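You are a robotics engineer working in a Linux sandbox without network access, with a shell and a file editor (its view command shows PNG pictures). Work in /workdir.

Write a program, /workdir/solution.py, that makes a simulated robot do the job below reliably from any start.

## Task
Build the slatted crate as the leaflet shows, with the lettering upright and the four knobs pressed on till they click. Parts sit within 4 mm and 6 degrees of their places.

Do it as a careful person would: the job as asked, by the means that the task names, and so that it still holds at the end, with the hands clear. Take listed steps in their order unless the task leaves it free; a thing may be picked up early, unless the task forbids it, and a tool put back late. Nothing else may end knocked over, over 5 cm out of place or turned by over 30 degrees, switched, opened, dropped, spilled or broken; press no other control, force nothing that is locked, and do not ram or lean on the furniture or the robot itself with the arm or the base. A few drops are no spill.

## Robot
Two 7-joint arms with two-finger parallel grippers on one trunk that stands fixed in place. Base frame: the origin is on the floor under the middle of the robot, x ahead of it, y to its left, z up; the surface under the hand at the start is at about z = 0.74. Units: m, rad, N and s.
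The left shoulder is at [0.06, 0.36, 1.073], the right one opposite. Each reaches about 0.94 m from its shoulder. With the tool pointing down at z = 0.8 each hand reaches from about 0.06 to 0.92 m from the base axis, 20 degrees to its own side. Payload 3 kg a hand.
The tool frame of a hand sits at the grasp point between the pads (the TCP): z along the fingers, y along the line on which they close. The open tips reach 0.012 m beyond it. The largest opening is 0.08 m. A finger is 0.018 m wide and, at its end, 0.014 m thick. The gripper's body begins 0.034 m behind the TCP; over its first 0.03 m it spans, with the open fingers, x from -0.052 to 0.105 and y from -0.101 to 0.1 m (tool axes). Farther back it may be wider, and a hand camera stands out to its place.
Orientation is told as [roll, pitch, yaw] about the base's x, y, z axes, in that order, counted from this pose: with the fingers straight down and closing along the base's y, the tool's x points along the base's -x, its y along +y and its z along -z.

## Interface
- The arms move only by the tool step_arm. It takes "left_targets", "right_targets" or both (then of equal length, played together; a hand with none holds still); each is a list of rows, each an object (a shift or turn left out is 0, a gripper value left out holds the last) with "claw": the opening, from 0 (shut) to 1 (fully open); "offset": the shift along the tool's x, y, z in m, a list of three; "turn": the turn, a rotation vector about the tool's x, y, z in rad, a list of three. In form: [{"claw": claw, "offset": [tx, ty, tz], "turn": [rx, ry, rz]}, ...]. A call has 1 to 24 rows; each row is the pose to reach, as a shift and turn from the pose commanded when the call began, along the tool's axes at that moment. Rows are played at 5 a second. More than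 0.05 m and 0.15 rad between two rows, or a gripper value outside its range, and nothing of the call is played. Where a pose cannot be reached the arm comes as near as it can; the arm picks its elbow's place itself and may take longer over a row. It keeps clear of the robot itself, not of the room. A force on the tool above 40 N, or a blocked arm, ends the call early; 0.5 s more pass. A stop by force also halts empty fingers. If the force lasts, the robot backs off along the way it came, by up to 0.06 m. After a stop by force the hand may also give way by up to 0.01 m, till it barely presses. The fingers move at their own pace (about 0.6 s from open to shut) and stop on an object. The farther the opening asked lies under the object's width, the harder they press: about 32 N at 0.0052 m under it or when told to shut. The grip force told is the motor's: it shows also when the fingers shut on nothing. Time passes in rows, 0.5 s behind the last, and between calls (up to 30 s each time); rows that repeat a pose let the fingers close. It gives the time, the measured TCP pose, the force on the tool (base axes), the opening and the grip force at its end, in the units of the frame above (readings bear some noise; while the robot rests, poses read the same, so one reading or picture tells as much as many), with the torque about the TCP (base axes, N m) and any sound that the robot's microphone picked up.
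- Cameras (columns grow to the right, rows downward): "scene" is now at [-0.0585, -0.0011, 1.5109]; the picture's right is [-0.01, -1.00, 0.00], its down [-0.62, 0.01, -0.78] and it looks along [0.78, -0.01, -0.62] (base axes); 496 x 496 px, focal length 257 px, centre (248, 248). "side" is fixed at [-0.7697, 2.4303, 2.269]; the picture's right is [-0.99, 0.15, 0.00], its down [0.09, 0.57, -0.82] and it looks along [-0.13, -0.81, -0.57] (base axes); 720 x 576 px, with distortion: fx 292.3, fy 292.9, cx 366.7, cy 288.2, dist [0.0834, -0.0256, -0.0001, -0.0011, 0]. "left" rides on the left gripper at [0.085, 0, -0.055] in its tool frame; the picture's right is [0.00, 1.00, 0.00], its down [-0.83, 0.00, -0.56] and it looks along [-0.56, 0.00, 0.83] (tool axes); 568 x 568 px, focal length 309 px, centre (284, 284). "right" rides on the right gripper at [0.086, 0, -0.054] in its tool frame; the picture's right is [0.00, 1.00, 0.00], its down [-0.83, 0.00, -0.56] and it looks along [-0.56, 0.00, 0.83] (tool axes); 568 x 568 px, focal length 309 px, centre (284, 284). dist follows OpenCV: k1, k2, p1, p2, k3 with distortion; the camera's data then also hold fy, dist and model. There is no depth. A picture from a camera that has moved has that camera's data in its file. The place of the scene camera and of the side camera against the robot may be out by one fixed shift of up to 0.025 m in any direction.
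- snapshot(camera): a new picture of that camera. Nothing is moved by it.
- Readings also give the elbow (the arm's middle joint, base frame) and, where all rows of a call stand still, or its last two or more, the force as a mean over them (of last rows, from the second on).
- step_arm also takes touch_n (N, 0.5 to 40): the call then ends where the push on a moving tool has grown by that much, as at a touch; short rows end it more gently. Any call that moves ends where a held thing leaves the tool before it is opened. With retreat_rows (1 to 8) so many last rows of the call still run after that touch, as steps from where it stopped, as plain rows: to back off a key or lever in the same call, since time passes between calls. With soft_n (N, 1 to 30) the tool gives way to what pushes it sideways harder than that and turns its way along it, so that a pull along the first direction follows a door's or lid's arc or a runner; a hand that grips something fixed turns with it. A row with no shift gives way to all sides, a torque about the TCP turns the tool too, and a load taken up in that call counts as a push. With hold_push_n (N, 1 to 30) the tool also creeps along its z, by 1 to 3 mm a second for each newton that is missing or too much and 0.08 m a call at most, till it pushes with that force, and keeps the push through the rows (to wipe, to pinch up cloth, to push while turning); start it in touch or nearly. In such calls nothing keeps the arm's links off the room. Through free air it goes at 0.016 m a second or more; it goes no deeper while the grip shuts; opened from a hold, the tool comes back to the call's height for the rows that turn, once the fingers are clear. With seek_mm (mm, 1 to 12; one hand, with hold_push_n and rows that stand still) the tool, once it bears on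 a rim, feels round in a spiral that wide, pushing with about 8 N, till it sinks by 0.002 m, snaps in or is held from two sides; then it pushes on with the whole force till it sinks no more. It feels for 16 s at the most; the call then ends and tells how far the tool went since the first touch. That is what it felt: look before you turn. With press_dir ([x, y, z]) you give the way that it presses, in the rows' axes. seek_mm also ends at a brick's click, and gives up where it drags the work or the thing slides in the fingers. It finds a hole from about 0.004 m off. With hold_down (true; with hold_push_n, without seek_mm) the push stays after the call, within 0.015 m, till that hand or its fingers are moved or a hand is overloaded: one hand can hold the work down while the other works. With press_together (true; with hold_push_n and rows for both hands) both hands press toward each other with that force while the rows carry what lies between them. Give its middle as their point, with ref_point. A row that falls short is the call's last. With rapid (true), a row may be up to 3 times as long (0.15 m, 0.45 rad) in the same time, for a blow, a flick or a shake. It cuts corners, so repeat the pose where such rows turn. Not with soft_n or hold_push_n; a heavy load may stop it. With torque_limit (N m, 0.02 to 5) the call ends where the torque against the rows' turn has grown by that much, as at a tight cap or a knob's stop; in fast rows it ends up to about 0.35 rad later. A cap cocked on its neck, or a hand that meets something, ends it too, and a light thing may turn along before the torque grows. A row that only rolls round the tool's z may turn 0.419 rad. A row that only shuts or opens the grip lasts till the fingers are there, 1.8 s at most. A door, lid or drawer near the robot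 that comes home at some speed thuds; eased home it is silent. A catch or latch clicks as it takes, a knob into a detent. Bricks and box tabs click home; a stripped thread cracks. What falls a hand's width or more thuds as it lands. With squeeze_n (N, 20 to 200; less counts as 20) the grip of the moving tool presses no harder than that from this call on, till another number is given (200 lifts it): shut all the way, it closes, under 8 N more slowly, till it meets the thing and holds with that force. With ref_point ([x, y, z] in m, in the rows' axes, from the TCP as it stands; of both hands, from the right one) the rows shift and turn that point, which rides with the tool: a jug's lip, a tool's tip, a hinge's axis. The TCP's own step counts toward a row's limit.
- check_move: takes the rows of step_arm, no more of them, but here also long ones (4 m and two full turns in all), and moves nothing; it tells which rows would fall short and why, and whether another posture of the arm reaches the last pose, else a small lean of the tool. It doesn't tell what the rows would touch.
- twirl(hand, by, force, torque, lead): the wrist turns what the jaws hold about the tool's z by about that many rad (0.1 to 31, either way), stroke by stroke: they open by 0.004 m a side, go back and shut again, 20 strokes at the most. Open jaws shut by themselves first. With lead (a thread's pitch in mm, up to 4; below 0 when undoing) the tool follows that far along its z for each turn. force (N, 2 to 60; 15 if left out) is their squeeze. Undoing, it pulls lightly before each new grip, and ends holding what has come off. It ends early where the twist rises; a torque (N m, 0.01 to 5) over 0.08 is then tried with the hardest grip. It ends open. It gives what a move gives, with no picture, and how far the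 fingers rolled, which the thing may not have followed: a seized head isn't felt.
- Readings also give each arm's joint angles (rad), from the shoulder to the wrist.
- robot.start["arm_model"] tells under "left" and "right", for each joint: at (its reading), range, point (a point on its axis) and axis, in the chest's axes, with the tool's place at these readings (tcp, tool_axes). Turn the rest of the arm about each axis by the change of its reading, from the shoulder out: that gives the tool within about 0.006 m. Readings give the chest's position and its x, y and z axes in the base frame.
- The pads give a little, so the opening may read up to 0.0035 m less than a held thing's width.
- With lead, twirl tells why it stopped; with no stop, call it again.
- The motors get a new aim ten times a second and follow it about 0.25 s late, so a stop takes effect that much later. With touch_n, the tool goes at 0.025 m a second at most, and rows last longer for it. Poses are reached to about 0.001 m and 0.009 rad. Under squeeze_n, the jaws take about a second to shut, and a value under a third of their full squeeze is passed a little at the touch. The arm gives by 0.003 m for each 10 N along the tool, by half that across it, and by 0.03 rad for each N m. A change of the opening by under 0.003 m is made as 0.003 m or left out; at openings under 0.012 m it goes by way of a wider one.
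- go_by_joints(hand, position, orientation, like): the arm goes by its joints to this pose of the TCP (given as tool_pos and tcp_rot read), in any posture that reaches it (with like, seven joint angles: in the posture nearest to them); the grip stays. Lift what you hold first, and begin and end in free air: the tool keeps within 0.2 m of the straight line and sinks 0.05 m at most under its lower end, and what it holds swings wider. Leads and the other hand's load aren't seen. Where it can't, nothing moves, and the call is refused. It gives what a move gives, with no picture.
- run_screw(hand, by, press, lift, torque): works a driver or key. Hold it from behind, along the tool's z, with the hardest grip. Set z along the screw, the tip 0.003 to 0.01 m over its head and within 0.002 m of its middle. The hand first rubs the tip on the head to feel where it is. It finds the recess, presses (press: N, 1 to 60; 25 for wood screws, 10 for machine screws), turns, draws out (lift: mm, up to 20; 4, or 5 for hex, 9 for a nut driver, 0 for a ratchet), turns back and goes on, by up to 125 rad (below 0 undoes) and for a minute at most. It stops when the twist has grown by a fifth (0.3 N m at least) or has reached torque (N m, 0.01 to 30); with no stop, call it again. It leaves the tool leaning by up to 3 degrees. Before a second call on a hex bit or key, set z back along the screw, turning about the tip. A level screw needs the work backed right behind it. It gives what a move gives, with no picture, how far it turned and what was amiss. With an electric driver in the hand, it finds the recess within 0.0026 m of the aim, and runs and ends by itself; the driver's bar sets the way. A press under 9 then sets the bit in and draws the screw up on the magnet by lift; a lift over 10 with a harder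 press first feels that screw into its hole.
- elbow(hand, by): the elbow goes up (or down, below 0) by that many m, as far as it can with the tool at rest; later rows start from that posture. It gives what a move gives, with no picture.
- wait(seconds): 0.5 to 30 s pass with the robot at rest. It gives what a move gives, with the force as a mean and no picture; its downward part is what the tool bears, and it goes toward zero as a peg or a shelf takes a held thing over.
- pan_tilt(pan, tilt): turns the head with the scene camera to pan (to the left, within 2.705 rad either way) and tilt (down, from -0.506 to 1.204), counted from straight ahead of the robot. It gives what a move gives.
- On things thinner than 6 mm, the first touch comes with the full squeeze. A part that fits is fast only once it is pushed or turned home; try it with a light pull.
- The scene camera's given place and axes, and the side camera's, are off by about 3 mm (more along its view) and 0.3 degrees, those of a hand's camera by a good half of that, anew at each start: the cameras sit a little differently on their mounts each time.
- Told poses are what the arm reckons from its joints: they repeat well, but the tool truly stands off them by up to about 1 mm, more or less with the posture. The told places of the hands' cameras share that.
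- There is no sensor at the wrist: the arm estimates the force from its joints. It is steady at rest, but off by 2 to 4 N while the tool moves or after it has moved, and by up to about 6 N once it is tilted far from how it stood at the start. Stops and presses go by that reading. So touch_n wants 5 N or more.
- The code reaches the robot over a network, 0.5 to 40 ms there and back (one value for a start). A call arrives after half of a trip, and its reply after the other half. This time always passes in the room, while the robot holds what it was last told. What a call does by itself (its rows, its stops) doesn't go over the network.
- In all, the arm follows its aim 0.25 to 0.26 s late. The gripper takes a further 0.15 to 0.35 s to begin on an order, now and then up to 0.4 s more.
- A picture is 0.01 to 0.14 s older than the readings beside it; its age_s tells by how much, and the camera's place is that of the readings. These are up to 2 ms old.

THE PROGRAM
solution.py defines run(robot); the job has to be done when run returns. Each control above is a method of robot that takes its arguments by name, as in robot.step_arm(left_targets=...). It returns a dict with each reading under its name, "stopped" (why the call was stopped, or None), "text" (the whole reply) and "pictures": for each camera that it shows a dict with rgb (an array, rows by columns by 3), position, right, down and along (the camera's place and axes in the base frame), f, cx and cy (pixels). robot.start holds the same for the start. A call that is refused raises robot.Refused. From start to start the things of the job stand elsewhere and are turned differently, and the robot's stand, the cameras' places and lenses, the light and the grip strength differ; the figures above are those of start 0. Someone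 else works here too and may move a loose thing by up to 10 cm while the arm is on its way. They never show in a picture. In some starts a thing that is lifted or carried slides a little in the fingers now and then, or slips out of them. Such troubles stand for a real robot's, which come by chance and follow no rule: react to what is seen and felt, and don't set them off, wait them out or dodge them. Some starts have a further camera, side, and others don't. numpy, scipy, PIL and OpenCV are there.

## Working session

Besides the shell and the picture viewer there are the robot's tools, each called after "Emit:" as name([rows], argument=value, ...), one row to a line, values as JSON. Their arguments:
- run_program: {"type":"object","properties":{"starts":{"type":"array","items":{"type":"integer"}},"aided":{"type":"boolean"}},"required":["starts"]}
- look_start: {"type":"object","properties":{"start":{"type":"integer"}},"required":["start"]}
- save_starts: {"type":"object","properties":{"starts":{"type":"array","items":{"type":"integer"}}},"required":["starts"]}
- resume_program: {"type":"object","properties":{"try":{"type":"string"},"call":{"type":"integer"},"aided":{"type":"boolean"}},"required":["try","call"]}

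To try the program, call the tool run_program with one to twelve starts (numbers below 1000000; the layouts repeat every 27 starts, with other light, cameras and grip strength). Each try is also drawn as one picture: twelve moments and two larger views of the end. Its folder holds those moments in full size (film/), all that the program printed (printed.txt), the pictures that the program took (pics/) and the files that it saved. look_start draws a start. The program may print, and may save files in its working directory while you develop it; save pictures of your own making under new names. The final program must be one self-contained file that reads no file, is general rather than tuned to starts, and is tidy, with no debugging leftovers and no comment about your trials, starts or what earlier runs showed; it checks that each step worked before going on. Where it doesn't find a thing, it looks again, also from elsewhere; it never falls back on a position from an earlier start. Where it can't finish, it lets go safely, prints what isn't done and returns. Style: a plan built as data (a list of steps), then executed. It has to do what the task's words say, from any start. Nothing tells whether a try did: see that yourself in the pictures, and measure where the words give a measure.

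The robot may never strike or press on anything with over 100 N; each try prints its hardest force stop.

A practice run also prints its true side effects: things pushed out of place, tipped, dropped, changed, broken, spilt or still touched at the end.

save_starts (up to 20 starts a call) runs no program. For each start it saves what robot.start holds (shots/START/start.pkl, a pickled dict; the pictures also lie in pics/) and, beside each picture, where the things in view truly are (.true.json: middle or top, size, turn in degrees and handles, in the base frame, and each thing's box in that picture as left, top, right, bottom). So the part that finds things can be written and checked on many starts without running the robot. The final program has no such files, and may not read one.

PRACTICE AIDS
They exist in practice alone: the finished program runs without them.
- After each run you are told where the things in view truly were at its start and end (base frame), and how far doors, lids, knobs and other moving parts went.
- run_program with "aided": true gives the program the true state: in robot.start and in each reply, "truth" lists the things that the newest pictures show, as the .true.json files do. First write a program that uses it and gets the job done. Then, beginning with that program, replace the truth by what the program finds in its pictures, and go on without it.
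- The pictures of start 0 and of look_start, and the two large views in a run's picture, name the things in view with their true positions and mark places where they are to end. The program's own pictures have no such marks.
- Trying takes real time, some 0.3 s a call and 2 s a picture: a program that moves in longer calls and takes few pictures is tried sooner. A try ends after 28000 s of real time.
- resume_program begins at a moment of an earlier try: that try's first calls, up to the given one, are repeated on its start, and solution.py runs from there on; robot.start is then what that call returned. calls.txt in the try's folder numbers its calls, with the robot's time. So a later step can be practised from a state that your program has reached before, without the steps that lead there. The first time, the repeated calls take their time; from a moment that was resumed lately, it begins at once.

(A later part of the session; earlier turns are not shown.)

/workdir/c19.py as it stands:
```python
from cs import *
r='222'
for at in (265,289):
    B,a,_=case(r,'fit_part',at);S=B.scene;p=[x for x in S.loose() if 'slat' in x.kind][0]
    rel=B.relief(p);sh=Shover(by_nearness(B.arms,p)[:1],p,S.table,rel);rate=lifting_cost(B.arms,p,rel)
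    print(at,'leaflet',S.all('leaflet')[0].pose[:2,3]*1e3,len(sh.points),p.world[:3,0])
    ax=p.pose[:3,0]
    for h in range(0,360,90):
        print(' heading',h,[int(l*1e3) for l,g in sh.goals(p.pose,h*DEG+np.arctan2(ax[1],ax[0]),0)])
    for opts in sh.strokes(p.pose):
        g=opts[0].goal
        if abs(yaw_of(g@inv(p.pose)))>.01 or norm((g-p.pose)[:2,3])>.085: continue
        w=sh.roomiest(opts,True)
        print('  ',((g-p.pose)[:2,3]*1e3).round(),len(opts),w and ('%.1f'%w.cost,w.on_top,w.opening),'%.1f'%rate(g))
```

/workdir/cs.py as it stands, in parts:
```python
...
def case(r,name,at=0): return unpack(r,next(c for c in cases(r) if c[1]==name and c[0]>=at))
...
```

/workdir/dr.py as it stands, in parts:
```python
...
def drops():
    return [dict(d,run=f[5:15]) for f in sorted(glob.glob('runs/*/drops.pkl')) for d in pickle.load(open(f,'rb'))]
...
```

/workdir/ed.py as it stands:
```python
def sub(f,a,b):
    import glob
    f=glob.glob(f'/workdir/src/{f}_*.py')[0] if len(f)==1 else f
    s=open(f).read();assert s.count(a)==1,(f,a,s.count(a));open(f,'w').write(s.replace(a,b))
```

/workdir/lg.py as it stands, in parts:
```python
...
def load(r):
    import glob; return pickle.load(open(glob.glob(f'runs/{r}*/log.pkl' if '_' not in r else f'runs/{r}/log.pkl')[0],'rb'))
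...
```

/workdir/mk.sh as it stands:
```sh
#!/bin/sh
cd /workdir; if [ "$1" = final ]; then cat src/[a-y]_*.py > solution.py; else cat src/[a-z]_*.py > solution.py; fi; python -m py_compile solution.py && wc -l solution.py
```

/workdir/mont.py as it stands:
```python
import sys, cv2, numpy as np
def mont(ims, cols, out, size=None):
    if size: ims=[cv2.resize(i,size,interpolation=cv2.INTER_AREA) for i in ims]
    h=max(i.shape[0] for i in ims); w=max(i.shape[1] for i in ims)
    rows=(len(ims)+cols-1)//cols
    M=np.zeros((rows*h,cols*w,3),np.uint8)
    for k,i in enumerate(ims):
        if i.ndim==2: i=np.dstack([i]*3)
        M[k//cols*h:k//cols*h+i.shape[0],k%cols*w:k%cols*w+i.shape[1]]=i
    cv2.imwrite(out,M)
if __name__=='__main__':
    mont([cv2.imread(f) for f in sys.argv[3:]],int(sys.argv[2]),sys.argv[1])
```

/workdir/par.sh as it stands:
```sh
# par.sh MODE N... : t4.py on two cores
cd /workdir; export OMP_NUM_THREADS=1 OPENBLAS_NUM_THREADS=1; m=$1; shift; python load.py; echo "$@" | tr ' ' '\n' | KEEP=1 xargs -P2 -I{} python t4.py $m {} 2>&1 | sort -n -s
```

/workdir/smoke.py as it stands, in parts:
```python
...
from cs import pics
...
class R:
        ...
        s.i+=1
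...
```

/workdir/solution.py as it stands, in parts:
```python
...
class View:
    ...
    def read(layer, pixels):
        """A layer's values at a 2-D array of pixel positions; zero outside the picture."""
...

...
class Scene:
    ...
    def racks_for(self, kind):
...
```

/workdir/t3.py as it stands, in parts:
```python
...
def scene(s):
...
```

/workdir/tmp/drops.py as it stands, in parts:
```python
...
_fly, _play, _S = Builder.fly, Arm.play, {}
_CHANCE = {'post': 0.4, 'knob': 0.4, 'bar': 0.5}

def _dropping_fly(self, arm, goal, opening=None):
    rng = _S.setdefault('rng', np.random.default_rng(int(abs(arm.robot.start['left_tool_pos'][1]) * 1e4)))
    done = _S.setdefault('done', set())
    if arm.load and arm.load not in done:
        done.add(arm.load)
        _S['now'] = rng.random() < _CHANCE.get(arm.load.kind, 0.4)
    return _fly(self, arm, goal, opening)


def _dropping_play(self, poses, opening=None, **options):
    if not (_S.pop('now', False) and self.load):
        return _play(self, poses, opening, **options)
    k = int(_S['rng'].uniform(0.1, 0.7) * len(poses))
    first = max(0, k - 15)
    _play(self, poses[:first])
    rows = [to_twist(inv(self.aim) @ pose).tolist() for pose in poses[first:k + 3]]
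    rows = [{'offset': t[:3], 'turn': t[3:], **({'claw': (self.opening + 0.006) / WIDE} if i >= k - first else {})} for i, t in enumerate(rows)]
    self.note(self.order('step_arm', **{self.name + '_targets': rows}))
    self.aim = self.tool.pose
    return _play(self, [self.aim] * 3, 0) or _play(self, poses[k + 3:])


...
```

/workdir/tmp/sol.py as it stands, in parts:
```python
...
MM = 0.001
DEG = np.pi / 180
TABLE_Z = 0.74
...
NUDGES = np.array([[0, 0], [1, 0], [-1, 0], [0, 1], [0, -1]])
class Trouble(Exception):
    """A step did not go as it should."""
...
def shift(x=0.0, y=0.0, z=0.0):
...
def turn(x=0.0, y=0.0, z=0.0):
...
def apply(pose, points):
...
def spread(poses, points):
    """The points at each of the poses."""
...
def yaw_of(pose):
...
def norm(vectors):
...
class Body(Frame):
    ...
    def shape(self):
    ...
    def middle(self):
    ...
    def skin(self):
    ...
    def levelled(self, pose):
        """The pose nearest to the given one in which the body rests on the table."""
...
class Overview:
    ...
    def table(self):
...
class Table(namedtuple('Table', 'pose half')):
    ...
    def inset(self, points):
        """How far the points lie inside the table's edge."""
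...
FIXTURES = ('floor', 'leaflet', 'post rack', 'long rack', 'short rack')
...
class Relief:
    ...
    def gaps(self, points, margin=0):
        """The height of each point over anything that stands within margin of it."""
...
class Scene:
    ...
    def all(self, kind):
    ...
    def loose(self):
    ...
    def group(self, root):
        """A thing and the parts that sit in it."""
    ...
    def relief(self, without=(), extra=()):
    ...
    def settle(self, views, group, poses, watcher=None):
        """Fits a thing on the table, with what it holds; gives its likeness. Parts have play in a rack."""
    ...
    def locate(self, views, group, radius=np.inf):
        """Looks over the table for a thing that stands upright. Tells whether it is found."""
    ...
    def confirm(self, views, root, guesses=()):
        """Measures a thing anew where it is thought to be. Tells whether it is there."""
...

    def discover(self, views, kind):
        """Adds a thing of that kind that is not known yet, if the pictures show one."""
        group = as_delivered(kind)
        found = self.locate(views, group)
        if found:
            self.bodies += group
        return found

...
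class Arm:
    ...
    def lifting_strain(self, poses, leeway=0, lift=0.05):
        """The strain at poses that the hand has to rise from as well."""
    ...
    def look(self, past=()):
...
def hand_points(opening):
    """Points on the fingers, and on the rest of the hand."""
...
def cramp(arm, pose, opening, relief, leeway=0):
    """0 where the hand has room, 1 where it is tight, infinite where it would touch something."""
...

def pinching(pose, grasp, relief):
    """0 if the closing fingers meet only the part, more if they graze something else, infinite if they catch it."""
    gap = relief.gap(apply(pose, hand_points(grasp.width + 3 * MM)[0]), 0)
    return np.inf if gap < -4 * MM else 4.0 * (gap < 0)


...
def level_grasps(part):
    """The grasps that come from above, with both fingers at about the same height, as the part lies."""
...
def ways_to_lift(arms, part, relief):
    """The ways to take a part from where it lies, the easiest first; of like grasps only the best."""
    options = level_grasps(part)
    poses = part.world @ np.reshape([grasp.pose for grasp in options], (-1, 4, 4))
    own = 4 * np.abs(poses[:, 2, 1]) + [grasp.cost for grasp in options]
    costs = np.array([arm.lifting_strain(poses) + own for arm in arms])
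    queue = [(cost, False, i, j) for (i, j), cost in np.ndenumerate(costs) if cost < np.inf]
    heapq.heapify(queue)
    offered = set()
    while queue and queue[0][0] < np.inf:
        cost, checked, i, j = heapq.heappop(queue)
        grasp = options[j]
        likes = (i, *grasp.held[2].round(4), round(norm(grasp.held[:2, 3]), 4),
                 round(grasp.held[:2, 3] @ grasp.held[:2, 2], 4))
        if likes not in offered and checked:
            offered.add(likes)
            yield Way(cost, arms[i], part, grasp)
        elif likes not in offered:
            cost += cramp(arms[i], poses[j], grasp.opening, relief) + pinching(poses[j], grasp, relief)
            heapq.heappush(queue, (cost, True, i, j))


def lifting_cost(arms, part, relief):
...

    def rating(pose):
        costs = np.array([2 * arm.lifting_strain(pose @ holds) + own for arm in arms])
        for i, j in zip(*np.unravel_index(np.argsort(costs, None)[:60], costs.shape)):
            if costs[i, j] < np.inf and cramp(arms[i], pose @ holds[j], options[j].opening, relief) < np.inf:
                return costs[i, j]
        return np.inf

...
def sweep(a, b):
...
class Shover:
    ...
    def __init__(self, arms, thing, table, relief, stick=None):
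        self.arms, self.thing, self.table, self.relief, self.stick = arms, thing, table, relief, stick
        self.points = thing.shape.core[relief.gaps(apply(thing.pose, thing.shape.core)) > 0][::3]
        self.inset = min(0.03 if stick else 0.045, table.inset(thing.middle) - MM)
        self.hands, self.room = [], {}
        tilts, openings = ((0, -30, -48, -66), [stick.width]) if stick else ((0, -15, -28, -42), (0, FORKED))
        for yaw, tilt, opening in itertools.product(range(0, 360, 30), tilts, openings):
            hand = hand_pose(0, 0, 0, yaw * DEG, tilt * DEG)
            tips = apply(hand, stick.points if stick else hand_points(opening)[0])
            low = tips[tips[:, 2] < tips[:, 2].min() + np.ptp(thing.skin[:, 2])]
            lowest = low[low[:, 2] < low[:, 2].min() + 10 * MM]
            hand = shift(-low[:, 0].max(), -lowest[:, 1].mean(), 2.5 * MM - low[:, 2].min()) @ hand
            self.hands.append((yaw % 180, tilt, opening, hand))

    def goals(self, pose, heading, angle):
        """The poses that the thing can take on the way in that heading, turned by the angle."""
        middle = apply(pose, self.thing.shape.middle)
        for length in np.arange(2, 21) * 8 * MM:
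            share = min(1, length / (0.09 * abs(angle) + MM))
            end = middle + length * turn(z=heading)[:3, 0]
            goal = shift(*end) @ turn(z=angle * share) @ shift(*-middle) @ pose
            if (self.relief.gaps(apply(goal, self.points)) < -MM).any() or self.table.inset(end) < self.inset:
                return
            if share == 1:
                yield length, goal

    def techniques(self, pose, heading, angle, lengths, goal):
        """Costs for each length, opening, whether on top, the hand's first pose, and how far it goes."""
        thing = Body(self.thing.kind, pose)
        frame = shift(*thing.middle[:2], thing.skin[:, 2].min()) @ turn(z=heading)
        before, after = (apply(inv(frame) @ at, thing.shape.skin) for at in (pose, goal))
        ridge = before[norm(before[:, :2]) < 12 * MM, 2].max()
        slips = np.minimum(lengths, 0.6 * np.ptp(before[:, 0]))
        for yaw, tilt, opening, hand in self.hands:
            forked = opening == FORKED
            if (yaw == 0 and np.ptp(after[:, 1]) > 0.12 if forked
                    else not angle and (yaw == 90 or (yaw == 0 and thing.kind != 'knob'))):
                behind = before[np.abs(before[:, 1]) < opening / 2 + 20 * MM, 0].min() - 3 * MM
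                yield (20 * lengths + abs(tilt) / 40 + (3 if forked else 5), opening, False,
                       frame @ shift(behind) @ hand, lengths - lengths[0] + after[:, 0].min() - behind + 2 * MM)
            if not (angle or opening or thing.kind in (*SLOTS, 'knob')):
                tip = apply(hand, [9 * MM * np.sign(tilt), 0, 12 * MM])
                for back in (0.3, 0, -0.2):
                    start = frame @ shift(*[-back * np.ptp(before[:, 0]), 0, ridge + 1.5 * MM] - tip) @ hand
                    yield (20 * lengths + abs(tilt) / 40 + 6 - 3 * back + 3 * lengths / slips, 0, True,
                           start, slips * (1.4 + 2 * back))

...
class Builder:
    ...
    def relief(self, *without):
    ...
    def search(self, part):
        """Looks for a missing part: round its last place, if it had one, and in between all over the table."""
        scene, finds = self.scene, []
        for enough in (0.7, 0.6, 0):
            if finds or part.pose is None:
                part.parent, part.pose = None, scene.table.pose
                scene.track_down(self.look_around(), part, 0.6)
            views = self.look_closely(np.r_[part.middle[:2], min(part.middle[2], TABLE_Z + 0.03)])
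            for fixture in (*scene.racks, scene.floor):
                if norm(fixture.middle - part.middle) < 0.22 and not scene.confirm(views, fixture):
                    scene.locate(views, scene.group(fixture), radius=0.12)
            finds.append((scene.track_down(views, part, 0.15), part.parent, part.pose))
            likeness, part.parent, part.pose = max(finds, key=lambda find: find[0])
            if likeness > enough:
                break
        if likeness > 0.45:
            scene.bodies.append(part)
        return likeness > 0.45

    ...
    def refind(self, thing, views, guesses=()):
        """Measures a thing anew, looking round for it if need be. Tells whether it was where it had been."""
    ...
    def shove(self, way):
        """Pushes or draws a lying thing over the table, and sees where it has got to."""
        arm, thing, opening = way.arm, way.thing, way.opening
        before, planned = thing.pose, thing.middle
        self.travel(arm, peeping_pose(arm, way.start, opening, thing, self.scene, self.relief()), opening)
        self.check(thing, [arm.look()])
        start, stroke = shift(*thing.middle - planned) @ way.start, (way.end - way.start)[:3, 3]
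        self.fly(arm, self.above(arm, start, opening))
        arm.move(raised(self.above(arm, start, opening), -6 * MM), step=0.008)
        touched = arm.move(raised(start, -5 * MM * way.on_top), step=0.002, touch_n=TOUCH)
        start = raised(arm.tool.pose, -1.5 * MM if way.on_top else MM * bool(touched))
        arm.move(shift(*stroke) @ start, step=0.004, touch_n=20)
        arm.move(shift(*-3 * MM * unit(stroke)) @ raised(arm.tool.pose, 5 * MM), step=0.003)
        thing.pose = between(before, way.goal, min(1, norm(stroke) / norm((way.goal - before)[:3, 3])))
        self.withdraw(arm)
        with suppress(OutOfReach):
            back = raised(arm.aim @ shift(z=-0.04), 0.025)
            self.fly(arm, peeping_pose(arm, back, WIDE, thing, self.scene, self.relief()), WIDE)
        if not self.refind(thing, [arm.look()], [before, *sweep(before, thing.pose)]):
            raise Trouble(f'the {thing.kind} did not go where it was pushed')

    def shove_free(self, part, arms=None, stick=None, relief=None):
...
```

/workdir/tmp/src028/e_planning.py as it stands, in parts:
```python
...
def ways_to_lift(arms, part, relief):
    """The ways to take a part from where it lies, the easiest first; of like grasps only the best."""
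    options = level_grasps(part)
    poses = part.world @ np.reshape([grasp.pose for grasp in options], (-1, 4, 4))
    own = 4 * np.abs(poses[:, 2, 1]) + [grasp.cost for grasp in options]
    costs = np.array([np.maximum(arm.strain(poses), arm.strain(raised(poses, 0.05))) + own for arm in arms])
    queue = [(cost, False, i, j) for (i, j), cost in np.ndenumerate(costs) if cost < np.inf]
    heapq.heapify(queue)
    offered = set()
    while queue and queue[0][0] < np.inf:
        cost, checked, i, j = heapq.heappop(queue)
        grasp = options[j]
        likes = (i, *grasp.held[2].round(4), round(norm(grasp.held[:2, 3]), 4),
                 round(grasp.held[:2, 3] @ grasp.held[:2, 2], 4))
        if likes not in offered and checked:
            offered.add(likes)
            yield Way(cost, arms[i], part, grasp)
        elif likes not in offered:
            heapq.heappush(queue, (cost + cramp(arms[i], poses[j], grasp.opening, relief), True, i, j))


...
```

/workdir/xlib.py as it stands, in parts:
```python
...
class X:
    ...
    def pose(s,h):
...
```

```bash
cd /workdir && python - <<'E'
from ed import sub
sub('e',"""            if costs[i, j] < np.inf and cramp(arms[i], pose @ holds[j], options[j].opening, relief) < np.inf:
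                return costs[i, j]
""","""            if (costs[i, j] < np.inf and not pinching(pose @ holds[j], options[j], relief)
                    and cramp(arms[i], pose @ holds[j], options[j].opening, relief) < np.inf):
                return costs[i, j]
""")
sub('c',"""        if self.settle(views, group, [pose for _, pose in found]) > 0.25:
            if self.settle(views, group, [root.pose @ shift(*step) for step in NUDGES * 3 * MM]) > 0.35:
                return True
        root.pose = before
        return False
""","""        likeness = self.settle(views, group, [pose for _, pose in found])
        for distance in (16, 8, 3) if likeness < 0.6 else [3]:
            if likeness > 0.25:
                likeness = self.settle(views, group, [root.pose @ shift(*step) for step in NUDGES * distance * MM])
        if likeness < 0.35:
            root.pose = before
        return likeness >= 0.35
""")
E
python load.py; cat > c20.py <<'E'
from cs import *
r='222'
B,(S,V,p,rad),_=case(r,'track_down',307)
rack=S.all('short rack')[0];b=rack.pose;t=time.time()
print(S.locate(V,S.group(rack),radius=.12),rack.pose[:2,3]*1e3,yaw_of(rack.pose)/DEG,S.likeness(V,S.group(rack)),time.time()-t)
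B,a,_=case(r,'fit_part',289);S=B.scene;p=[x for x in S.loose() if 'slat' in x.kind][0]
print(len(level_grasps(p)),p.skin[:,2].min(),p.skin[:,2].max())
B,a,_=case(r,'fit_part',265);S=B.scene;p=[x for x in S.loose() if 'slat' in x.kind][0]
print(len(level_grasps(p)),p.skin[:,2].min(),p.skin[:,2].max())
E
python c20.py; python c19.py; sed -n '/^class Overview/,/^def /p' src/b_vision.py | head -120
```

```text
True [825.7 399.7] -60.86410942686805 0.6938862159869867 5.097163438796997
2484 0.7541816528231535 0.7769787394788632
1152 0.7550178268914313 0.7941394516962587
265 leaflet [838.1  55.8] 133 [-0.5  0.9  0. ]
 heading 0 []
 heading 90 []
 heading 180 []
 heading 270 [16, 24, 32, 40, 48, 56, 64, 72, 80, 88, 96, 104, 112, 120, 128]
   [14.  7.] 85 ('9.0', True, 0) inf
   [21. 11.] 85 ('10.0', True, 0) inf
   [28. 15.] 85 ('11.4', True, 0) inf
   [35. 18.] 85 ('12.9', True, 0) 3.2
   [43. 22.] 84 ('14.3', True, 0) 1.5
   [50. 26.] 80 ('15.8', True, 0) 1.5
   [57. 30.] 80 ('17.2', True, 0) 2.1
   [64. 33.] 79 ('18.7', True, 0) 3.2
   [71. 37.] 79 ('20.1', True, 0) 3.8
289 leaflet [838.1  55.8] 148 [ 0.5 -0.9  0. ]
 heading 0 [16, 24, 32, 40, 48, 56, 64, 72]
 heading 90 [16, 24, 32, 40, 48, 56, 64, 72, 80, 88, 96, 104, 112, 120]
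 heading 180 []
 heading 270 []
   [  8. -14.] 67 ('8.7', True, 0) inf
   [ 12. -21.] 66 ('9.1', True, 0) inf
   [ 16. -28.] 52 ('9.3', True, 0) inf
   [ 20. -35.] 39 None inf
   [ 23. -42.] 39 None inf
   [ 27. -49.] 38 None inf
   [ 31. -56.] 35 None inf
   [ 35. -63.] 33 None inf
   [14.  8.] 56 ('9.2', True, 0) inf
   [21. 12.] 43 ('9.5', True, 0) 6.3
   [28. 16.] 42 ('10.5', True, 0) 5.6
   [35. 20.] 42 ('11.6', True, 0) 6.1
   [42. 23.] 38 ('12.7', True, 0) 7.3
   [49. 27.] 38 ('13.8', True, 0) 9.3
   [56. 31.] 37 ('14.8', True, 0) 13.5
   [63. 35.] 37 ('15.9', True, 0) inf
   [70. 39.] 37 ('17.0', True, 0) inf
class Overview:
    """Pictures laid over each other as seen from above, without the things that are known already."""

    CELL = 3 * MM
    ORIGIN = np.array([0.36, -0.78])
    SIZE = (250, 540)

    def __init__(self, views, known=()):
        self.views, self.layers = views, {}
        self.masks = [view.clear * view.mask_without(known) for view in views]
        self.places = np.stack(np.indices(self.SIZE), -1) * self.CELL + self.ORIGIN

    def readings(self, colour, height):
        """For each picture: its colour map at that height, and how much it counts at each place."""
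        points = np.dstack([self.places, np.full(self.SIZE, height)])
        for view, mask in zip(self.views, self.masks):
            pixels, _ = view.project(points)
            rays = view.camera[:3, 3] - points
            yield view.read(view.colours[colour], pixels), view.read(mask, pixels) / (rays ** 2).sum(2) ** 2

    def layer(self, colour, height):
        key = colour, round(height / MM)
        if key not in self.layers:
            values, weights = map(np.array, zip(*self.readings(colour, height)))
            self.layers[key] = ((values * weights).sum(0) / (weights.sum(0) + 1)).astype(np.float32)
        return self.layers[key]

    def pattern(self, bodies):
        """What the bodies look like from above: (colour, height, stencil) for each level."""
        centre = bodies[0].middle[:2]
        radius = max(norm(apply(body.world, body.shape.corners)[:, :2] - centre).max() for body in bodies)
        half = 3 * int(radius / self.CELL + 6) + 1
        tops = [(apply(body.world, list(itertools.product(*box.T))), body.shape.colour)
                for body in bodies for box in body.shape.boxes]
        label = np.zeros((2 * half + 1, 2 * half + 1), np.uint8)
        levels = []
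        for corners, colour in sorted(tops, key=lambda top: top[0][:, 2].max()):
            height = corners[:, 2].max()
            level = next((old for old in levels if old[0] == colour and height - old[1] < 6 * MM), (colour, height))
            levels += [level] * (level not in levels)
            outline = np.round((corners[:, 1::-1] - centre[::-1]) / MM + half).astype(np.int32)
            cv2.fillConvexPoly(label, cv2.convexHull(outline), levels.index(level) + 1)
        pattern = []
        for number, (colour, height) in enumerate(levels, 1):
            inside = label == number
            alike = np.isin(label, [i for i, level in enumerate(levels, 1) if level[0] == colour])
            if number == 1 and len(bodies) > 1:
                colour, inside, alike = 'part', label > 0, label > 0
            around = cv2.dilate(inside.astype(np.uint8), np.ones((21, 21), np.uint8)).astype(bool) & ~alike
            if inside.sum() > 60 and around.sum() > 60:
                pattern.append((colour, height, (inside / inside.sum() - around / around.sum()).astype(np.float32)))
        return pattern

    def find(self, bodies, turns, count=3, allowed=1.0):
        """The likeliest poses of bodies[0], with the rest riding on it, shifted and turned on the table."""
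        pattern = self.pattern(bodies)
        best, best_turn = np.full(self.SIZE, -1.0), np.zeros(self.SIZE)
        for angle in turns:
            score = 0
            for colour, height, stencil in pattern:
                size = len(stencil)
                spin = cv2.getRotationMatrix2D((size // 2, size // 2), angle / DEG, 1)
                kernel = cv2.resize(cv2.warpAffine(stencil, spin, (size, size)), (size // 3, size // 3),
                                    interpolation=cv2.INTER_AREA) * 9 / len(pattern)
                score = score + cv2.filter2D(self.layer(colour, height), -1, kernel, borderType=cv2.BORDER_CONSTANT)
            best_turn[score > best] = angle
            best = np.maximum(best, score)
        best = best * allowed
        centred = shift(*-bodies[0].middle[:2]) @ bodies[0].world
        found = []
        for _ in range(count):
            cell = np.unravel_index(np.argmax(best), self.SIZE)
            found.append((best[cell], shift(*self.places[cell]) @ turn(z=best_turn[cell]) @ centred))
            best[norm(self.places - self.places[cell]) < 20 * MM] = -1
        return found

    def table(self):
        red = np.max([values * (weights > 1) for values, weights in self.readings('table', TABLE_Z)], 0)
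        red = cv2.morphologyEx((red > 0.5).astype(np.uint8), cv2.MORPH_OPEN, np.ones((9, 9), np.uint8))
        centre, size, angle = cv2.minAreaRect(self.places[red > 0].astype(np.float32))
        across = (angle + 90 * (size[0] > size[1]) + 90) % 180 - 90
        return Table(shift(*centre, TABLE_Z) @ turn(z=across * DEG), np.sort(size) / 2)


class Table(namedtuple('Table', 'pose half')):
    """The table's top; its x axis points to the wall behind it."""

    def inset(self, points):
        """How far the points lie inside the table's edge."""
        local = (points[..., :2] - self.pose[:2, 3]) @ self.pose[:2, :2]
        return (self.half - np.abs(local)).min(-1)
```

```bash
cd /workdir && python - <<'E'
from ed import sub
sub('e',"""        self.points = thing.shape.core[relief.gaps(apply(thing.pose, thing.shape.core)) > 0][::3]
""","""        leans = np.abs(thing.pose[2, :3]).max() < np.cos(8 * DEG)
        self.snags = leans and thing.skin[:, 2].min() > TABLE_Z + 8 * MM  # its lower edge may catch in a rack's slot
        self.points = thing.shape.core[relief.gaps(apply(thing.pose, thing.shape.core), 4.5 * MM * leans) > 0][::3]
        foot = min(thing.skin, key=lambda point: point[2])
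        self.ground = foot[2] + np.clip(-relief.gaps(foot), 0, 4 * MM)
""")
sub('e',"""        frame = shift(*thing.middle[:2], thing.skin[:, 2].min()) @ turn(z=heading)
""","""        frame = shift(*thing.middle[:2], self.ground) @ turn(z=heading)
""")
sub('e',"""        slips = np.minimum(lengths, 0.6 * np.ptp(before[:, 0]))
""","""        slips = np.minimum(lengths, 0.6 * np.ptp(before[:, 0]))
        costs = 20 * lengths + 8 * (self.snags and np.ptp(before[:, 1]) > np.ptp(before[:, 0]))
""")
sub('e',"""yield (20 * lengths + abs(tilt) / 40 + (3 if""","""yield (costs + abs(tilt) / 40 + (3 if""")
sub('e',"""yield (20 * lengths + abs(tilt) / 40 + 6""","""yield (costs + abs(tilt) / 40 + 6""")
sub('f',"""        if not self.refind(thing, [arm.look()], [before, *sweep(before, thing.pose)]):
            raise Trouble(f'the {thing.kind} did not go where it was pushed')
""","""        views = [arm.look()]
        if not self.refind(thing, views, [before, *sweep(before, thing.pose)]):
            raise Trouble(f'the {thing.kind} did not go where it was pushed')
        if thing.kind not in FIXTURES and thing.middle[2] > thing.levelled(thing.pose)[2, 3] + 4 * MM:
            self.scene.remeasure_near(views, thing.middle, 0.14)
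""")
sub('f',"""            for fixture in (*scene.racks, scene.floor):
                if norm(fixture.middle - part.middle) < 0.22 and not scene.confirm(views, fixture):
                    scene.locate(views, scene.group(fixture), radius=0.12)
""","""            scene.remeasure_near(views, part.middle, 0.22)
""")
sub('c',"""    def discover(""","""    def remeasure_near(self, views, point, radius):
        \"\"\"Measures the racks and the crate near a point anew, as they may have been dragged along or knocked.\"\"\"
        for holder in (*self.racks, self.floor):
            if norm(holder.middle - point) < radius and not self.confirm(views, holder):
                self.locate(views, self.group(holder), radius=0.12)

    def discover(""")
E
python load.py; python c19.py
```

```text
265 leaflet [838.1  55.8] 114 [-0.5  0.9  0. ]
 heading 0 []
 heading 90 []
 heading 180 [16]
 heading 270 [16, 24, 32, 40, 48, 56, 64, 72, 80, 88, 96, 104, 112, 120, 128]
   [  7. -14.] 88 ('8.4', True, 0) inf
   [14.  7.] 85 ('17.0', True, 0) inf
   [21. 11.] 85 ('18.0', True, 0) inf
   [28. 15.] 85 ('19.4', True, 0) inf
   [35. 18.] 85 ('20.9', True, 0) 3.2
   [43. 22.] 84 ('22.3', True, 0) 1.5
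   [50. 26.] 80 ('23.8', True, 0) 1.5
   [57. 30.] 80 ('25.2', True, 0) 2.1
   [64. 33.] 79 ('26.7', True, 0) 3.2
   [71. 37.] 79 ('28.1', True, 0) 3.8
289 leaflet [838.1  55.8] 138 [ 0.5 -0.9  0. ]
 heading 0 [16, 24, 32, 40, 48, 56, 64, 72]
 heading 90 [16, 24, 32, 40, 48, 56, 64, 72, 80, 88, 96, 104, 112, 120]
 heading 180 [16]
 heading 270 []
   [  8. -14.] 67 ('5.4', False, 0) inf
   [ 12. -21.] 66 ('5.6', False, 0) inf
   [ 16. -28.] 52 ('5.7', False, 0) inf
   [ 20. -35.] 39 ('5.9', False, 0) inf
   [ 23. -42.] 39 ('6.1', False, 0) inf
   [ 27. -49.] 38 ('6.2', False, 0) inf
   [ 31. -56.] 34 ('6.5', False, 0) inf
   [ 35. -63.] 33 ('6.8', False, 0) inf
   [14.  8.] 56 ('17.2', True, 0) inf
   [21. 12.] 43 ('17.5', True, 0) 6.3
   [28. 16.] 42 ('18.5', True, 0) 5.6
   [35. 20.] 42 ('19.6', True, 0) 6.1
   [42. 23.] 42 ('20.7', True, 0) 7.3
   [49. 27.] 38 ('21.8', True, 0) 9.3
   [56. 31.] 37 ('22.8', True, 0) 13.5
   [63. 35.] 37 ('23.9', True, 0) inf
   [70. 39.] 37 ('25.0', True, 0) inf
   [-8. 14.] 77 ('9.8', True, 0) inf
```

```bash
cd /workdir && python - <<'E'
from ed import sub
sub('e',"""        leans = np.abs(thing.pose[2, :3]).max() < np.cos(8 * DEG)
        self.snags = leans and thing.skin[:, 2].min() > TABLE_Z + 8 * MM  # its lower edge may catch in a rack's slot
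        self.points = thing.shape.core[relief.gaps(apply(thing.pose, thing.shape.core), 4.5 * MM * leans) > 0][::3]
        foot = min(thing.skin, key=lambda point: point[2])
        self.ground = foot[2] + np.clip(-relief.gaps(foot), 0, 4 * MM)
""","""        self.points = thing.shape.core[relief.gaps(apply(thing.pose, thing.shape.core)) > 0][::3]
        foot = min(thing.skin, key=lambda point: point[2])
        self.ground = foot[2] + np.clip(-relief.gaps(foot), 0, 4 * MM)
        self.leans = np.abs(thing.pose[2, :3]).max() < np.cos(8 * DEG)
        self.snags = self.leans and self.ground > TABLE_Z + 8 * MM  # its lower edge may catch in a rack's slot
""")
sub('e',"""            if (self.relief.gaps(apply(goal, self.points)) < -MM).any() or self.table.inset(end) < self.inset:
""","""            sunk = (self.relief.gaps(apply(goal, self.points)) < -MM).mean()
            if sunk > 0.06 * self.leans or self.table.inset(end) < self.inset:
""")
sub('e','''def pinching(pose, grasp, relief):
    """0 if the closing fingers meet only the part, more if they graze something else, infinite if they catch it."""
    gap = relief.gap(apply(pose, hand_points(grasp.width + 3 * MM)[0]), 0)
    return np.inf if gap < -4 * MM else 4.0 * (gap < 0)
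''','''def closing_tips(options):
    """For each grasp, points that the fingertips pass as they close; in the part's frame."""
    spans = np.reshape([(grasp.width / 2 + 1.5 * MM, grasp.opening / 2 + 15 * MM) for grasp in options], (-1, 2))
    across = np.linspace(*spans.T, 6, axis=1)[..., None] * [0, 1, 0]
    tips = np.hstack([side * across + [x * MM, 0, 12 * MM] for side in (1, -1) for x in (-9, 0, 9)])
    return spread(np.reshape([grasp.pose for grasp in options], (-1, 4, 4)), tips)
''')
sub('e',"""    own = 4 * np.abs(poses[:, 2, 1]) + [grasp.cost for grasp in options]
""","""    gaps = relief.gap(apply(part.world, closing_tips(options)), 0)
    own = 4 * np.abs(poses[:, 2, 1]) + [grasp.cost for grasp in options] + np.where(gaps < -4 * MM, np.inf, 4 * (gaps < 0))
""")
sub('e',"""            cost += cramp(arms[i], poses[j], grasp.opening, relief) + pinching(poses[j], grasp, relief)
            heapq.heappush(queue, (cost, True, i, j))
""","""            heapq.heappush(queue, (cost + cramp(arms[i], poses[j], grasp.opening, relief), True, i, j))
""")
sub('e',"""            if (costs[i, j] < np.inf and not pinching(pose @ holds[j], options[j], relief)
                    and cramp(arms[i], pose @ holds[j], options[j].opening, relief) < np.inf):
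""","""            if costs[i, j] < np.inf and cramp(arms[i], pose @ holds[j], options[j].opening, relief) < np.inf:
""")
sub('e',"""
    def rating(pose):
        costs = np.array([2 * arm.lifting_strain(pose @ holds) + own for arm in arms])
""","""    tips = closing_tips(options)

    def rating(pose):
        costs = np.array([2 * arm.lifting_strain(pose @ holds) + own for arm in arms])
        costs[:, relief.gap(apply(pose, tips), 0) < 0] = np.inf
""")
sub('e',"""    own = 4 * np.abs(poses[:, 2, 1]) + [grasp.cost for grasp in options] + np.where(gaps < -4 * MM, np.inf, 4 * (gaps < 0))
""","""    own = 4 * np.abs(poses[:, 2, 1]) + 4 * (gaps < 0) + [grasp.cost for grasp in options]
    own[gaps < -4 * MM] = np.inf
""")
E
python load.py; python c19.py
```

```text
265 leaflet [838.1  55.8] 133 [-0.5  0.9  0. ]
 heading 0 [16, 24, 32, 40, 48, 56, 64, 72, 80, 88, 96, 104, 112, 120, 128, 136, 144, 152, 160]
 heading 90 []
 heading 180 [16, 24, 32, 40, 48, 56, 64, 72]
 heading 270 [16, 24, 32, 40, 48, 56, 64, 72, 80, 88, 96, 104, 112, 120, 128]
   [-7. 14.] 86 ('9.2', True, 0) inf
   [-11.  21.] 85 ('9.3', True, 0) inf
   [-15.  28.] 85 ('9.5', True, 0) 4.9
   [-18.  35.] 84 ('9.7', True, 0) 4.9
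   [-22.  43.] 83 ('9.8', True, 0) 3.4
   [-26.  50.] 81 ('10.0', True, 0) 2.6
   [-30.  57.] 81 ('10.1', True, 0) 2.7
   [-33.  64.] 79 ('10.3', True, 0) 2.2
   [-37.  71.] 78 ('10.5', True, 0) 2.2
   [  7. -14.] 88 ('8.4', True, 0) 4.3
   [ 11. -21.] 84 ('8.6', True, 0) 5.1
   [ 15. -28.] 82 ('9.0', True, 0) 2.9
   [ 18. -35.] 78 ('9.8', True, 0) 3.7
   [ 22. -43.] 62 ('10.3', True, 0) 2.6
   [ 26. -50.] 38 ('11.2', True, 0) 2.5
   [ 30. -57.] 38 ('11.4', True, 0) 2.4
   [ 33. -64.] 38 ('15.0', True, 0) 1.9
   [14.  7.] 85 ('17.0', True, 0) inf
   [21. 11.] 85 ('18.0', True, 0) inf
   [28. 15.] 85 ('19.4', True, 0) inf
   [35. 18.] 85 ('20.9', True, 0) 3.2
   [43. 22.] 84 ('22.3', True, 0) 1.5
   [50. 26.] 80 ('23.8', True, 0) 1.5
   [57. 30.] 80 ('25.2', True, 0) 2.1
   [64. 33.] 79 ('26.7', True, 0) 3.2
   [71. 37.] 79 ('28.1', True, 0) 3.8
289 leaflet [838.1  55.8] 148 [ 0.5 -0.9  0. ]
 heading 0 [16, 24, 32, 40, 48, 56, 64, 72, 80, 88]
 heading 90 [16, 24, 32, 40, 48, 56, 64, 72, 80, 88, 96, 104, 112, 120]
 heading 180 [16, 24, 32, 40, 48, 56, 64, 72, 80, 88, 96, 104, 112, 120, 128, 136, 144, 152, 160]
 heading 270 []
   [  8. -14.] 67 ('5.4', False, 0) 7.3
   [ 12. -21.] 66 ('5.6', False, 0) 8.2
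   [ 16. -28.] 52 ('5.7', False, 0) 9.2
   [ 20. -35.] 39 ('5.9', False, 0) 6.9
   [ 23. -42.] 39 ('6.1', False, 0) 7.2
   [ 27. -49.] 38 ('6.2', False, 0) 7.6
   [ 31. -56.] 34 ('6.5', False, 0) 7.9
   [ 35. -63.] 33 ('6.8', False, 0) 8.8
   [ 39. -70.] 27 ('7.2', False, 0) 9.1
   [14.  8.] 56 ('17.2', True, 0) inf
   [21. 12.] 43 ('17.5', True, 0) 6.3
   [28. 16.] 42 ('18.5', True, 0) 5.6
   [35. 20.] 42 ('19.6', True, 0) 6.1
   [42. 23.] 42 ('20.7', True, 0) 7.3
   [49. 27.] 38 ('21.8', True, 0) 9.3
   [56. 31.] 37 ('22.8', True, 0) 13.5
   [63. 35.] 37 ('23.9', True, 0) inf
   [70. 39.] 37 ('25.0', True, 0) inf
   [-8. 14.] 77 ('9.8', True, 0) inf
   [-12.  21.] 76 ('9.9', True, 0) 5.5
   [-16.  28.] 76 ('10.1', True, 0) 2.6
   [-20.  35.] 75 ('10.2', True, 0) 2.4
   [-23.  42.] 74 ('10.4', True, 0) 1.8
   [-27.  49.] 74 ('10.7', True, 0) 1.8
   [-31.  56.] 71 ('10.7', True, 0) 1.8
   [-35.  63.] 71 ('10.9', True, 0) 1.8
   [-39.  70.] 71 ('11.1', True, 0) 1.7
```

```bash
cd /workdir && python - <<'E'
from ed import sub
sub('e',"""                yield (costs + abs(tilt) / 40 + (3 if forked else 5), opening, False,
                       frame @ shift(behind) @ hand, lengths - lengths[0] + after[:, 0].min() - behind + 2 * MM)
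""","""                travel = lengths - lengths[0] + after[:, 0].min() - behind + 2 * MM
                for aside in (0, 6, -6) if self.leans else [0]:
                    yield (costs + abs(tilt) / 40 + abs(aside) / 6 + (3 if forked else 5), opening, False,
                           frame @ shift(behind, aside * MM) @ hand, travel)
""")
s=open('tmp/drops.py').read()
s=s.replace("_CHANCE = {'post': 0.4, 'knob': 0.4, 'bar': 0.5}","_CHANCE = {'post': 0, 'knob': 0, 'bar': 0}").replace("_CHANCE.get(arm.load.kind, 0.4)","_CHANCE.get(arm.load.kind, 1.0 * (len(self.scene.group(self.scene.racks_for(arm.load.kind)[0])) > 1) if 'slat' in arm.load.kind else 0)").replace("uniform(0.1, 0.7)","uniform(0.0, 0.25)")
s+='''
_make_plan = make_plan


def make_plan():
    return [s for s in _make_plan() if 'bar' not in s.title and 'knob' not in s.title and 'far parts' not in s.title]
'''
open('tmp/drops2.py','w').write(s)
E
sh mk.sh && awk 'length>120{print FILENAME": "FNR}' src/[a-y]*.py; python smoke.py; sh par.sh l 12 20; cat tmp/drops2.py >> solution.py
```

```text
2509 solution.py
smoke ok to call 34
12 [p -40,20,-15°] [f -50,-20,7°] [s -40,0,24°] sgs:l1.2/2.2 fork(b -38,12,-12°) | 265 t16
20 >k [p -24,0,0°] [f -80,-40,8°] poke(k 23,-8,0°) poke(k 14,-79,0°) poke(k -18,15,0°) [s -24,0,0°] b:r1.7/2.8 k:r2.5/3.5 | 300 t19
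```

Emit:
run_program(starts=[0,4,5,8], aided=true)

```text
start 0: the program ran to its end; ended at 1323 s after 636 calls; force stops 0; side effects: none; picture: runs/030_start0/film.png
truly, at the start (base frame, m): slatted crate floor middle [0.729, 0.048, 0.752], turned -92.0 degrees; corner post middle [0.773, -0.152, 0.81], turned -89.0 degrees; corner post middle [0.774, -0.218, 0.81], turned -89.0 degrees; corner post middle [0.775, -0.284, 0.81], turned -89.0 degrees; corner post middle [0.775, -0.35, 0.81], turned -89.0 degrees; long plain slat middle [0.578, 0.348, 0.766], turned -101.0 degrees; long plain slat middle [0.615, 0.341, 0.766], turned -101.0 degrees; long green slat middle [0.653, 0.334, 0.766], turned -101.0 degrees; long green slat middle [0.69, 0.327, 0.766], turned -101.0 degrees; short plain slat middle [0.76, 0.385, 0.766], turned -85.0 degrees; short plain slat middle [0.797, 0.389, 0.766], turned -85.0 degrees; short green slat middle [0.835, 0.392, 0.766], turned -85.0 degrees; short green slat middle [0.873, 0.396, 0.766], turned -85.0 degrees; carrying bar middle [0.594, -0.412, 0.746], turned 42.0 degrees; carrying bar middle [0.661, -0.202, 0.746], turned -92.0 degrees; post knob middle [0.596, 0.113, 0.75], turned -15.0 degrees
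truly, at the end (base frame, m): slatted crate floor middle [0.61, -0.116, 0.752], turned -112.0 degrees; corner post middle [0.502, -0.189, 0.81], turned -112.0 degrees; corner post middle [0.582, 0.011, 0.81], turned -112.0 degrees; corner post middle [0.638, -0.243, 0.81], turned -112.0 degrees; corner post middle [0.718, -0.043, 0.81], turned -111.0 degrees; long plain slat middle [0.542, -0.09, 0.786], turned -112.0 degrees; long plain slat middle [0.677, -0.144, 0.786], turned -112.0 degrees; long green slat middle [0.65, 0.334, 0.766], turned -101.0 degrees; long green slat middle [0.687, 0.327, 0.766], turned -101.0 degrees; short plain slat middle [0.695, 0.175, 0.762], turned 0.0 degrees; short plain slat middle [0.65, -0.016, 0.786], turned -22.0 degrees; short green slat middle [0.811, 0.365, 0.766], turned -99.0 degrees; short green slat middle [0.849, 0.359, 0.766], turned -99.0 degrees; carrying bar middle [0.594, -0.412, 0.746], turned 42.0 degrees; carrying bar middle [0.621, -0.3, 0.746], turned -150.0 degrees; post knob middle [0.671, 0.575, 0.75], turned 15.0 degrees
fit long plain slat 1: the long plain slat slipped out of the fingers
fit long plain slat 2: the long plain slat slipped out of the fingers
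fit short plain slat 1: the short plain slat slipped out of the fingers
fit short plain slat 2: the short plain slat slipped out of the fingers
fit short plain slat 2: the floor is not where it was
fit short plain slat 2: the short plain slat does not go into its place as it is held
fit short plain slat 2: the short plain slat does not go into its place as it is held
fit short plain slat 2: the short plain slat does not go into its place as it is held
fit short plain slat 2: the short plain slat has shifted in the fingers
fit short plain slat 2: the short plain slat does not go into its place as it is held
fit short plain slat 2: the short plain slat does not go into its place as it is held
fit short plain slat 2: the short plain slat does not go into its place as it is held
Not done: fit short plain slat 2, fit long green slat 1, fit long green slat 2, fit short green slat 1, fit short green slat 2, put the racks back

start 4: the program ran to its end; ended at 826 s after 396 calls; force stops 0; side effects: none; picture: runs/030_start4/film.png
truly, at the start (base frame, m): slatted crate floor middle [0.722, 0.088, 0.752], turned -87.0 degrees; corner post middle [0.796, -0.166, 0.81], turned -90.0 degrees; corner post middle [0.796, -0.232, 0.81], turned -90.0 degrees; corner post middle [0.796, -0.298, 0.81], turned -90.0 degrees; corner post middle [0.796, -0.364, 0.81], turned -90.0 degrees; long plain slat middle [0.581, 0.38, 0.766], turned -88.0 degrees; long plain slat middle [0.619, 0.381, 0.766], turned -88.0 degrees; long green slat middle [0.657, 0.383, 0.766], turned -88.0 degrees; long green slat middle [0.695, 0.384, 0.766], turned -88.0 degrees; short plain slat middle [0.802, 0.362, 0.766], turned -88.0 degrees; short plain slat middle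 [0.84, 0.363, 0.766], turned -88.0 degrees; short green slat middle [0.878, 0.364, 0.766], turned -88.0 degrees; short green slat middle [0.916, 0.366, 0.766], turned -88.0 degrees; carrying bar middle [0.617, -0.434, 0.746], turned -43.0 degrees; carrying bar middle [0.627, -0.233, 0.746], turned 33.0 degrees; post knob middle [0.631, -0.133, 0.75], turned 74.0 degrees
truly, at the end (base frame, m): slatted crate floor middle [0.652, 0.05, 0.752], turned -73.0 degrees; corner post middle [0.689, 0.174, 0.81], turned -73.0 degrees; corner post middle [0.615, -0.076, 0.81], turned -73.0 degrees; corner post middle [0.55, 0.13, 0.81], turned -73.0 degrees; corner post middle [0.754, -0.032, 0.81], turned 18.0 degrees; long plain slat middle [0.582, 0.027, 0.786], turned -73.0 degrees; long plain slat middle [0.722, 0.071, 0.786], turned -72.0 degrees; long green slat middle [0.583, 0.027, 0.83], turned -73.0 degrees; long green slat middle [0.722, 0.071, 0.83], turned -72.0 degrees; short plain slat middle [0.684, -0.054, 0.786], turned 17.0 degrees; short plain slat middle [0.62, 0.152, 0.786], turned 18.0 degrees; short green slat middle [0.685, -0.054, 0.83], turned -162.0 degrees; short green slat middle [0.62, 0.152, 0.83], turned -162.0 degrees; carrying bar middle [0.617, -0.434, 0.746], turned -43.0 degrees; carrying bar middle [0.627, -0.233, 0.746], turned 33.0 degrees; post knob middle [0.631, -0.133, 0.75], turned 74.0 degrees
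fit long plain slat 1: the long plain slat slipped out of the fingers
fit long plain slat 2: the long plain slat slipped out of the fingers
fit short plain slat 1: the short plain slat slipped out of the fingers
fit short plain slat 2: the short plain slat slipped out of the fingers
fit long green slat 1: the long green slat slipped out of the fingers
fit short green slat 1: the short green slat slipped out of the fingers
The crate is built.

start 5: the program ran to its end; ended at 1480 s after 683 calls; force stops 0; side effects: none; picture: runs/030_start5/film.png
truly, at the start (base frame, m): slatted crate floor middle [0.705, 0.078, 0.752], turned -91.0 degrees; corner post middle [0.757, -0.181, 0.81], turned -96.0 degrees; corner post middle [0.75, -0.246, 0.81], turned -96.0 degrees; corner post middle [0.743, -0.312, 0.81], turned -96.0 degrees; corner post middle [0.736, -0.378, 0.81], turned -96.0 degrees; long plain slat middle [0.566, 0.339, 0.766], turned -93.0 degrees; long plain slat middle [0.604, 0.337, 0.766], turned -93.0 degrees; long green slat middle [0.642, 0.334, 0.766], turned -93.0 degrees; long green slat middle [0.68, 0.332, 0.766], turned -93.0 degrees; short plain slat middle [0.743, 0.388, 0.766], turned -91.0 degrees; short plain slat middle [0.781, 0.387, 0.766], turned -91.0 degrees; short green slat middle [0.819, 0.386, 0.766], turned -91.0 degrees; short green slat middle [0.857, 0.386, 0.766], turned -91.0 degrees; carrying bar middle [0.662, -0.273, 0.746], turned -89.0 degrees; carrying bar middle [0.617, -0.18, 0.746], turned 90.0 degrees; post knob middle [0.691, -0.089, 0.75], turned -88.0 degrees
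truly, at the end (base frame, m): slatted crate floor middle [0.644, 0.002, 0.752], turned -68.0 degrees; corner post middle [0.618, -0.126, 0.81], turned -68.0 degrees; corner post middle [0.535, 0.074, 0.81], turned -68.0 degrees; corner post middle [0.753, -0.07, 0.81], turned -67.0 degrees; corner post middle [0.671, 0.13, 0.81], turned -68.0 degrees; long plain slat middle [0.712, 0.029, 0.786], turned -67.0 degrees; long plain slat middle [0.576, -0.027, 0.786], turned -68.0 degrees; long green slat middle [0.577, -0.027, 0.83], turned -67.0 degrees; long green slat middle [0.712, 0.029, 0.83], turned -67.0 degrees; short plain slat middle [0.602, 0.102, 0.786], turned -158.0 degrees; short plain slat middle [0.685, -0.098, 0.786], turned 22.0 degrees; short green slat middle [0.604, 0.102, 0.83], turned -158.0 degrees; short green slat middle [0.686, -0.098, 0.83], turned -158.0 degrees; carrying bar middle [0.662, -0.273, 0.746], turned -89.0 degrees; carrying bar middle [0.622, -0.399, 0.746], turned -30.0 degrees; post knob middle [0.572, -0.226, 0.75], turned -119.0 degrees
fit long plain slat 1: the long plain slat slipped out of the fingers
fit long plain slat 2: the long plain slat slipped out of the fingers
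fit short plain slat 1: the short plain slat slipped out of the fingers
fit short plain slat 2: the short plain slat slipped out of the fingers
fit short plain slat 2: the fingers met something on their way to the short plain slat
fit short plain slat 2: the short plain slat is not where it was
fit short plain slat 2: the short plain slat is not where it was
fit short plain slat 2: the short plain slat is not where it was
fit short plain slat 2: the short plain slat is not where it was
fit long green slat 1: the long green slat slipped out of the fingers
fit short green slat 1: the right hand has no free way
fit short green slat 1: the right hand has no free way
fit short green slat 1: the right hand has no free way
fit short green slat 1: the short green slat slipped out of the fingers
The crate is built.

start 8: the program ran to its end; ended at 1173 s after 546 calls; force stops 0; side effects: none; picture: runs/030_start8/film.png
truly, at the start (base frame, m): slatted crate floor middle [0.687, 0.037, 0.752], turned -96.0 degrees; corner post middle [0.765, -0.14, 0.81], turned -92.0 degrees; corner post middle [0.763, -0.206, 0.81], turned -92.0 degrees; corner post middle [0.761, -0.272, 0.81], turned -92.0 degrees; corner post middle [0.759, -0.338, 0.81], turned -92.0 degrees; long plain slat middle [0.578, 0.387, 0.766], turned -78.0 degrees; long plain slat middle [0.616, 0.394, 0.766], turned -78.0 degrees; long green slat middle [0.653, 0.402, 0.766], turned -78.0 degrees; long green slat middle [0.69, 0.41, 0.766], turned -78.0 degrees; short plain slat middle [0.765, 0.355, 0.766], turned -93.0 degrees; short plain slat middle [0.802, 0.353, 0.766], turned -93.0 degrees; short green slat middle [0.84, 0.35, 0.766], turned -93.0 degrees; short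 green slat middle [0.878, 0.348, 0.766], turned -93.0 degrees; carrying bar middle [0.657, -0.267, 0.746], turned -90.0 degrees; carrying bar middle [0.601, -0.308, 0.746], turned 96.0 degrees; post knob middle [0.549, -0.26, 0.75], turned 107.0 degrees
truly, at the end (base frame, m): slatted crate floor middle [0.62, -0.002, 0.752], turned -89.0 degrees; corner post middle [0.695, -0.109, 0.81], turned -89.0 degrees; corner post middle [0.549, -0.11, 0.81], turned -90.0 degrees; corner post middle [0.693, 0.107, 0.81], turned -89.0 degrees; corner post middle [0.546, 0.105, 0.81], turned -89.0 degrees; long plain slat middle [0.548, -0.003, 0.786], turned -89.0 degrees; long plain slat middle [0.694, -0.001, 0.786], turned -89.0 degrees; long green slat middle [0.694, -0.002, 0.83], turned -90.0 degrees; long green slat middle [0.548, -0.003, 0.83], turned -90.0 degrees; short plain slat middle [0.62, 0.106, 0.786], turned 1.0 degrees; short plain slat middle [0.622, -0.109, 0.786], turned -180.0 degrees; short green slat middle [0.622, -0.11, 0.83], turned 1.0 degrees; short green slat middle [0.619, 0.106, 0.83], turned 0.0 degrees; carrying bar middle [0.657, -0.267, 0.746], turned -90.0 degrees; carrying bar middle [0.601, -0.308, 0.746], turned 96.0 degrees; post knob middle [0.549, -0.26, 0.75], turned 107.0 degrees
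fit post 3: the post slipped out of the fingers
fit long plain slat 1: the long plain slat slipped out of the fingers
fit long plain slat 2: the long plain slat slipped out of the fingers
fit short plain slat 1: the short plain slat slipped out of the fingers
fit short plain slat 1: the fingers did not close on the short plain slat
fit short plain slat 1: the short plain slat slipped out of the fingers
fit long green slat 1: the long green slat slipped out of the fingers
fit long green slat 1: the long green slat slipped out of the fingers
fit short green slat 1: the short green slat slipped out of the fingers
The crate is built.
```

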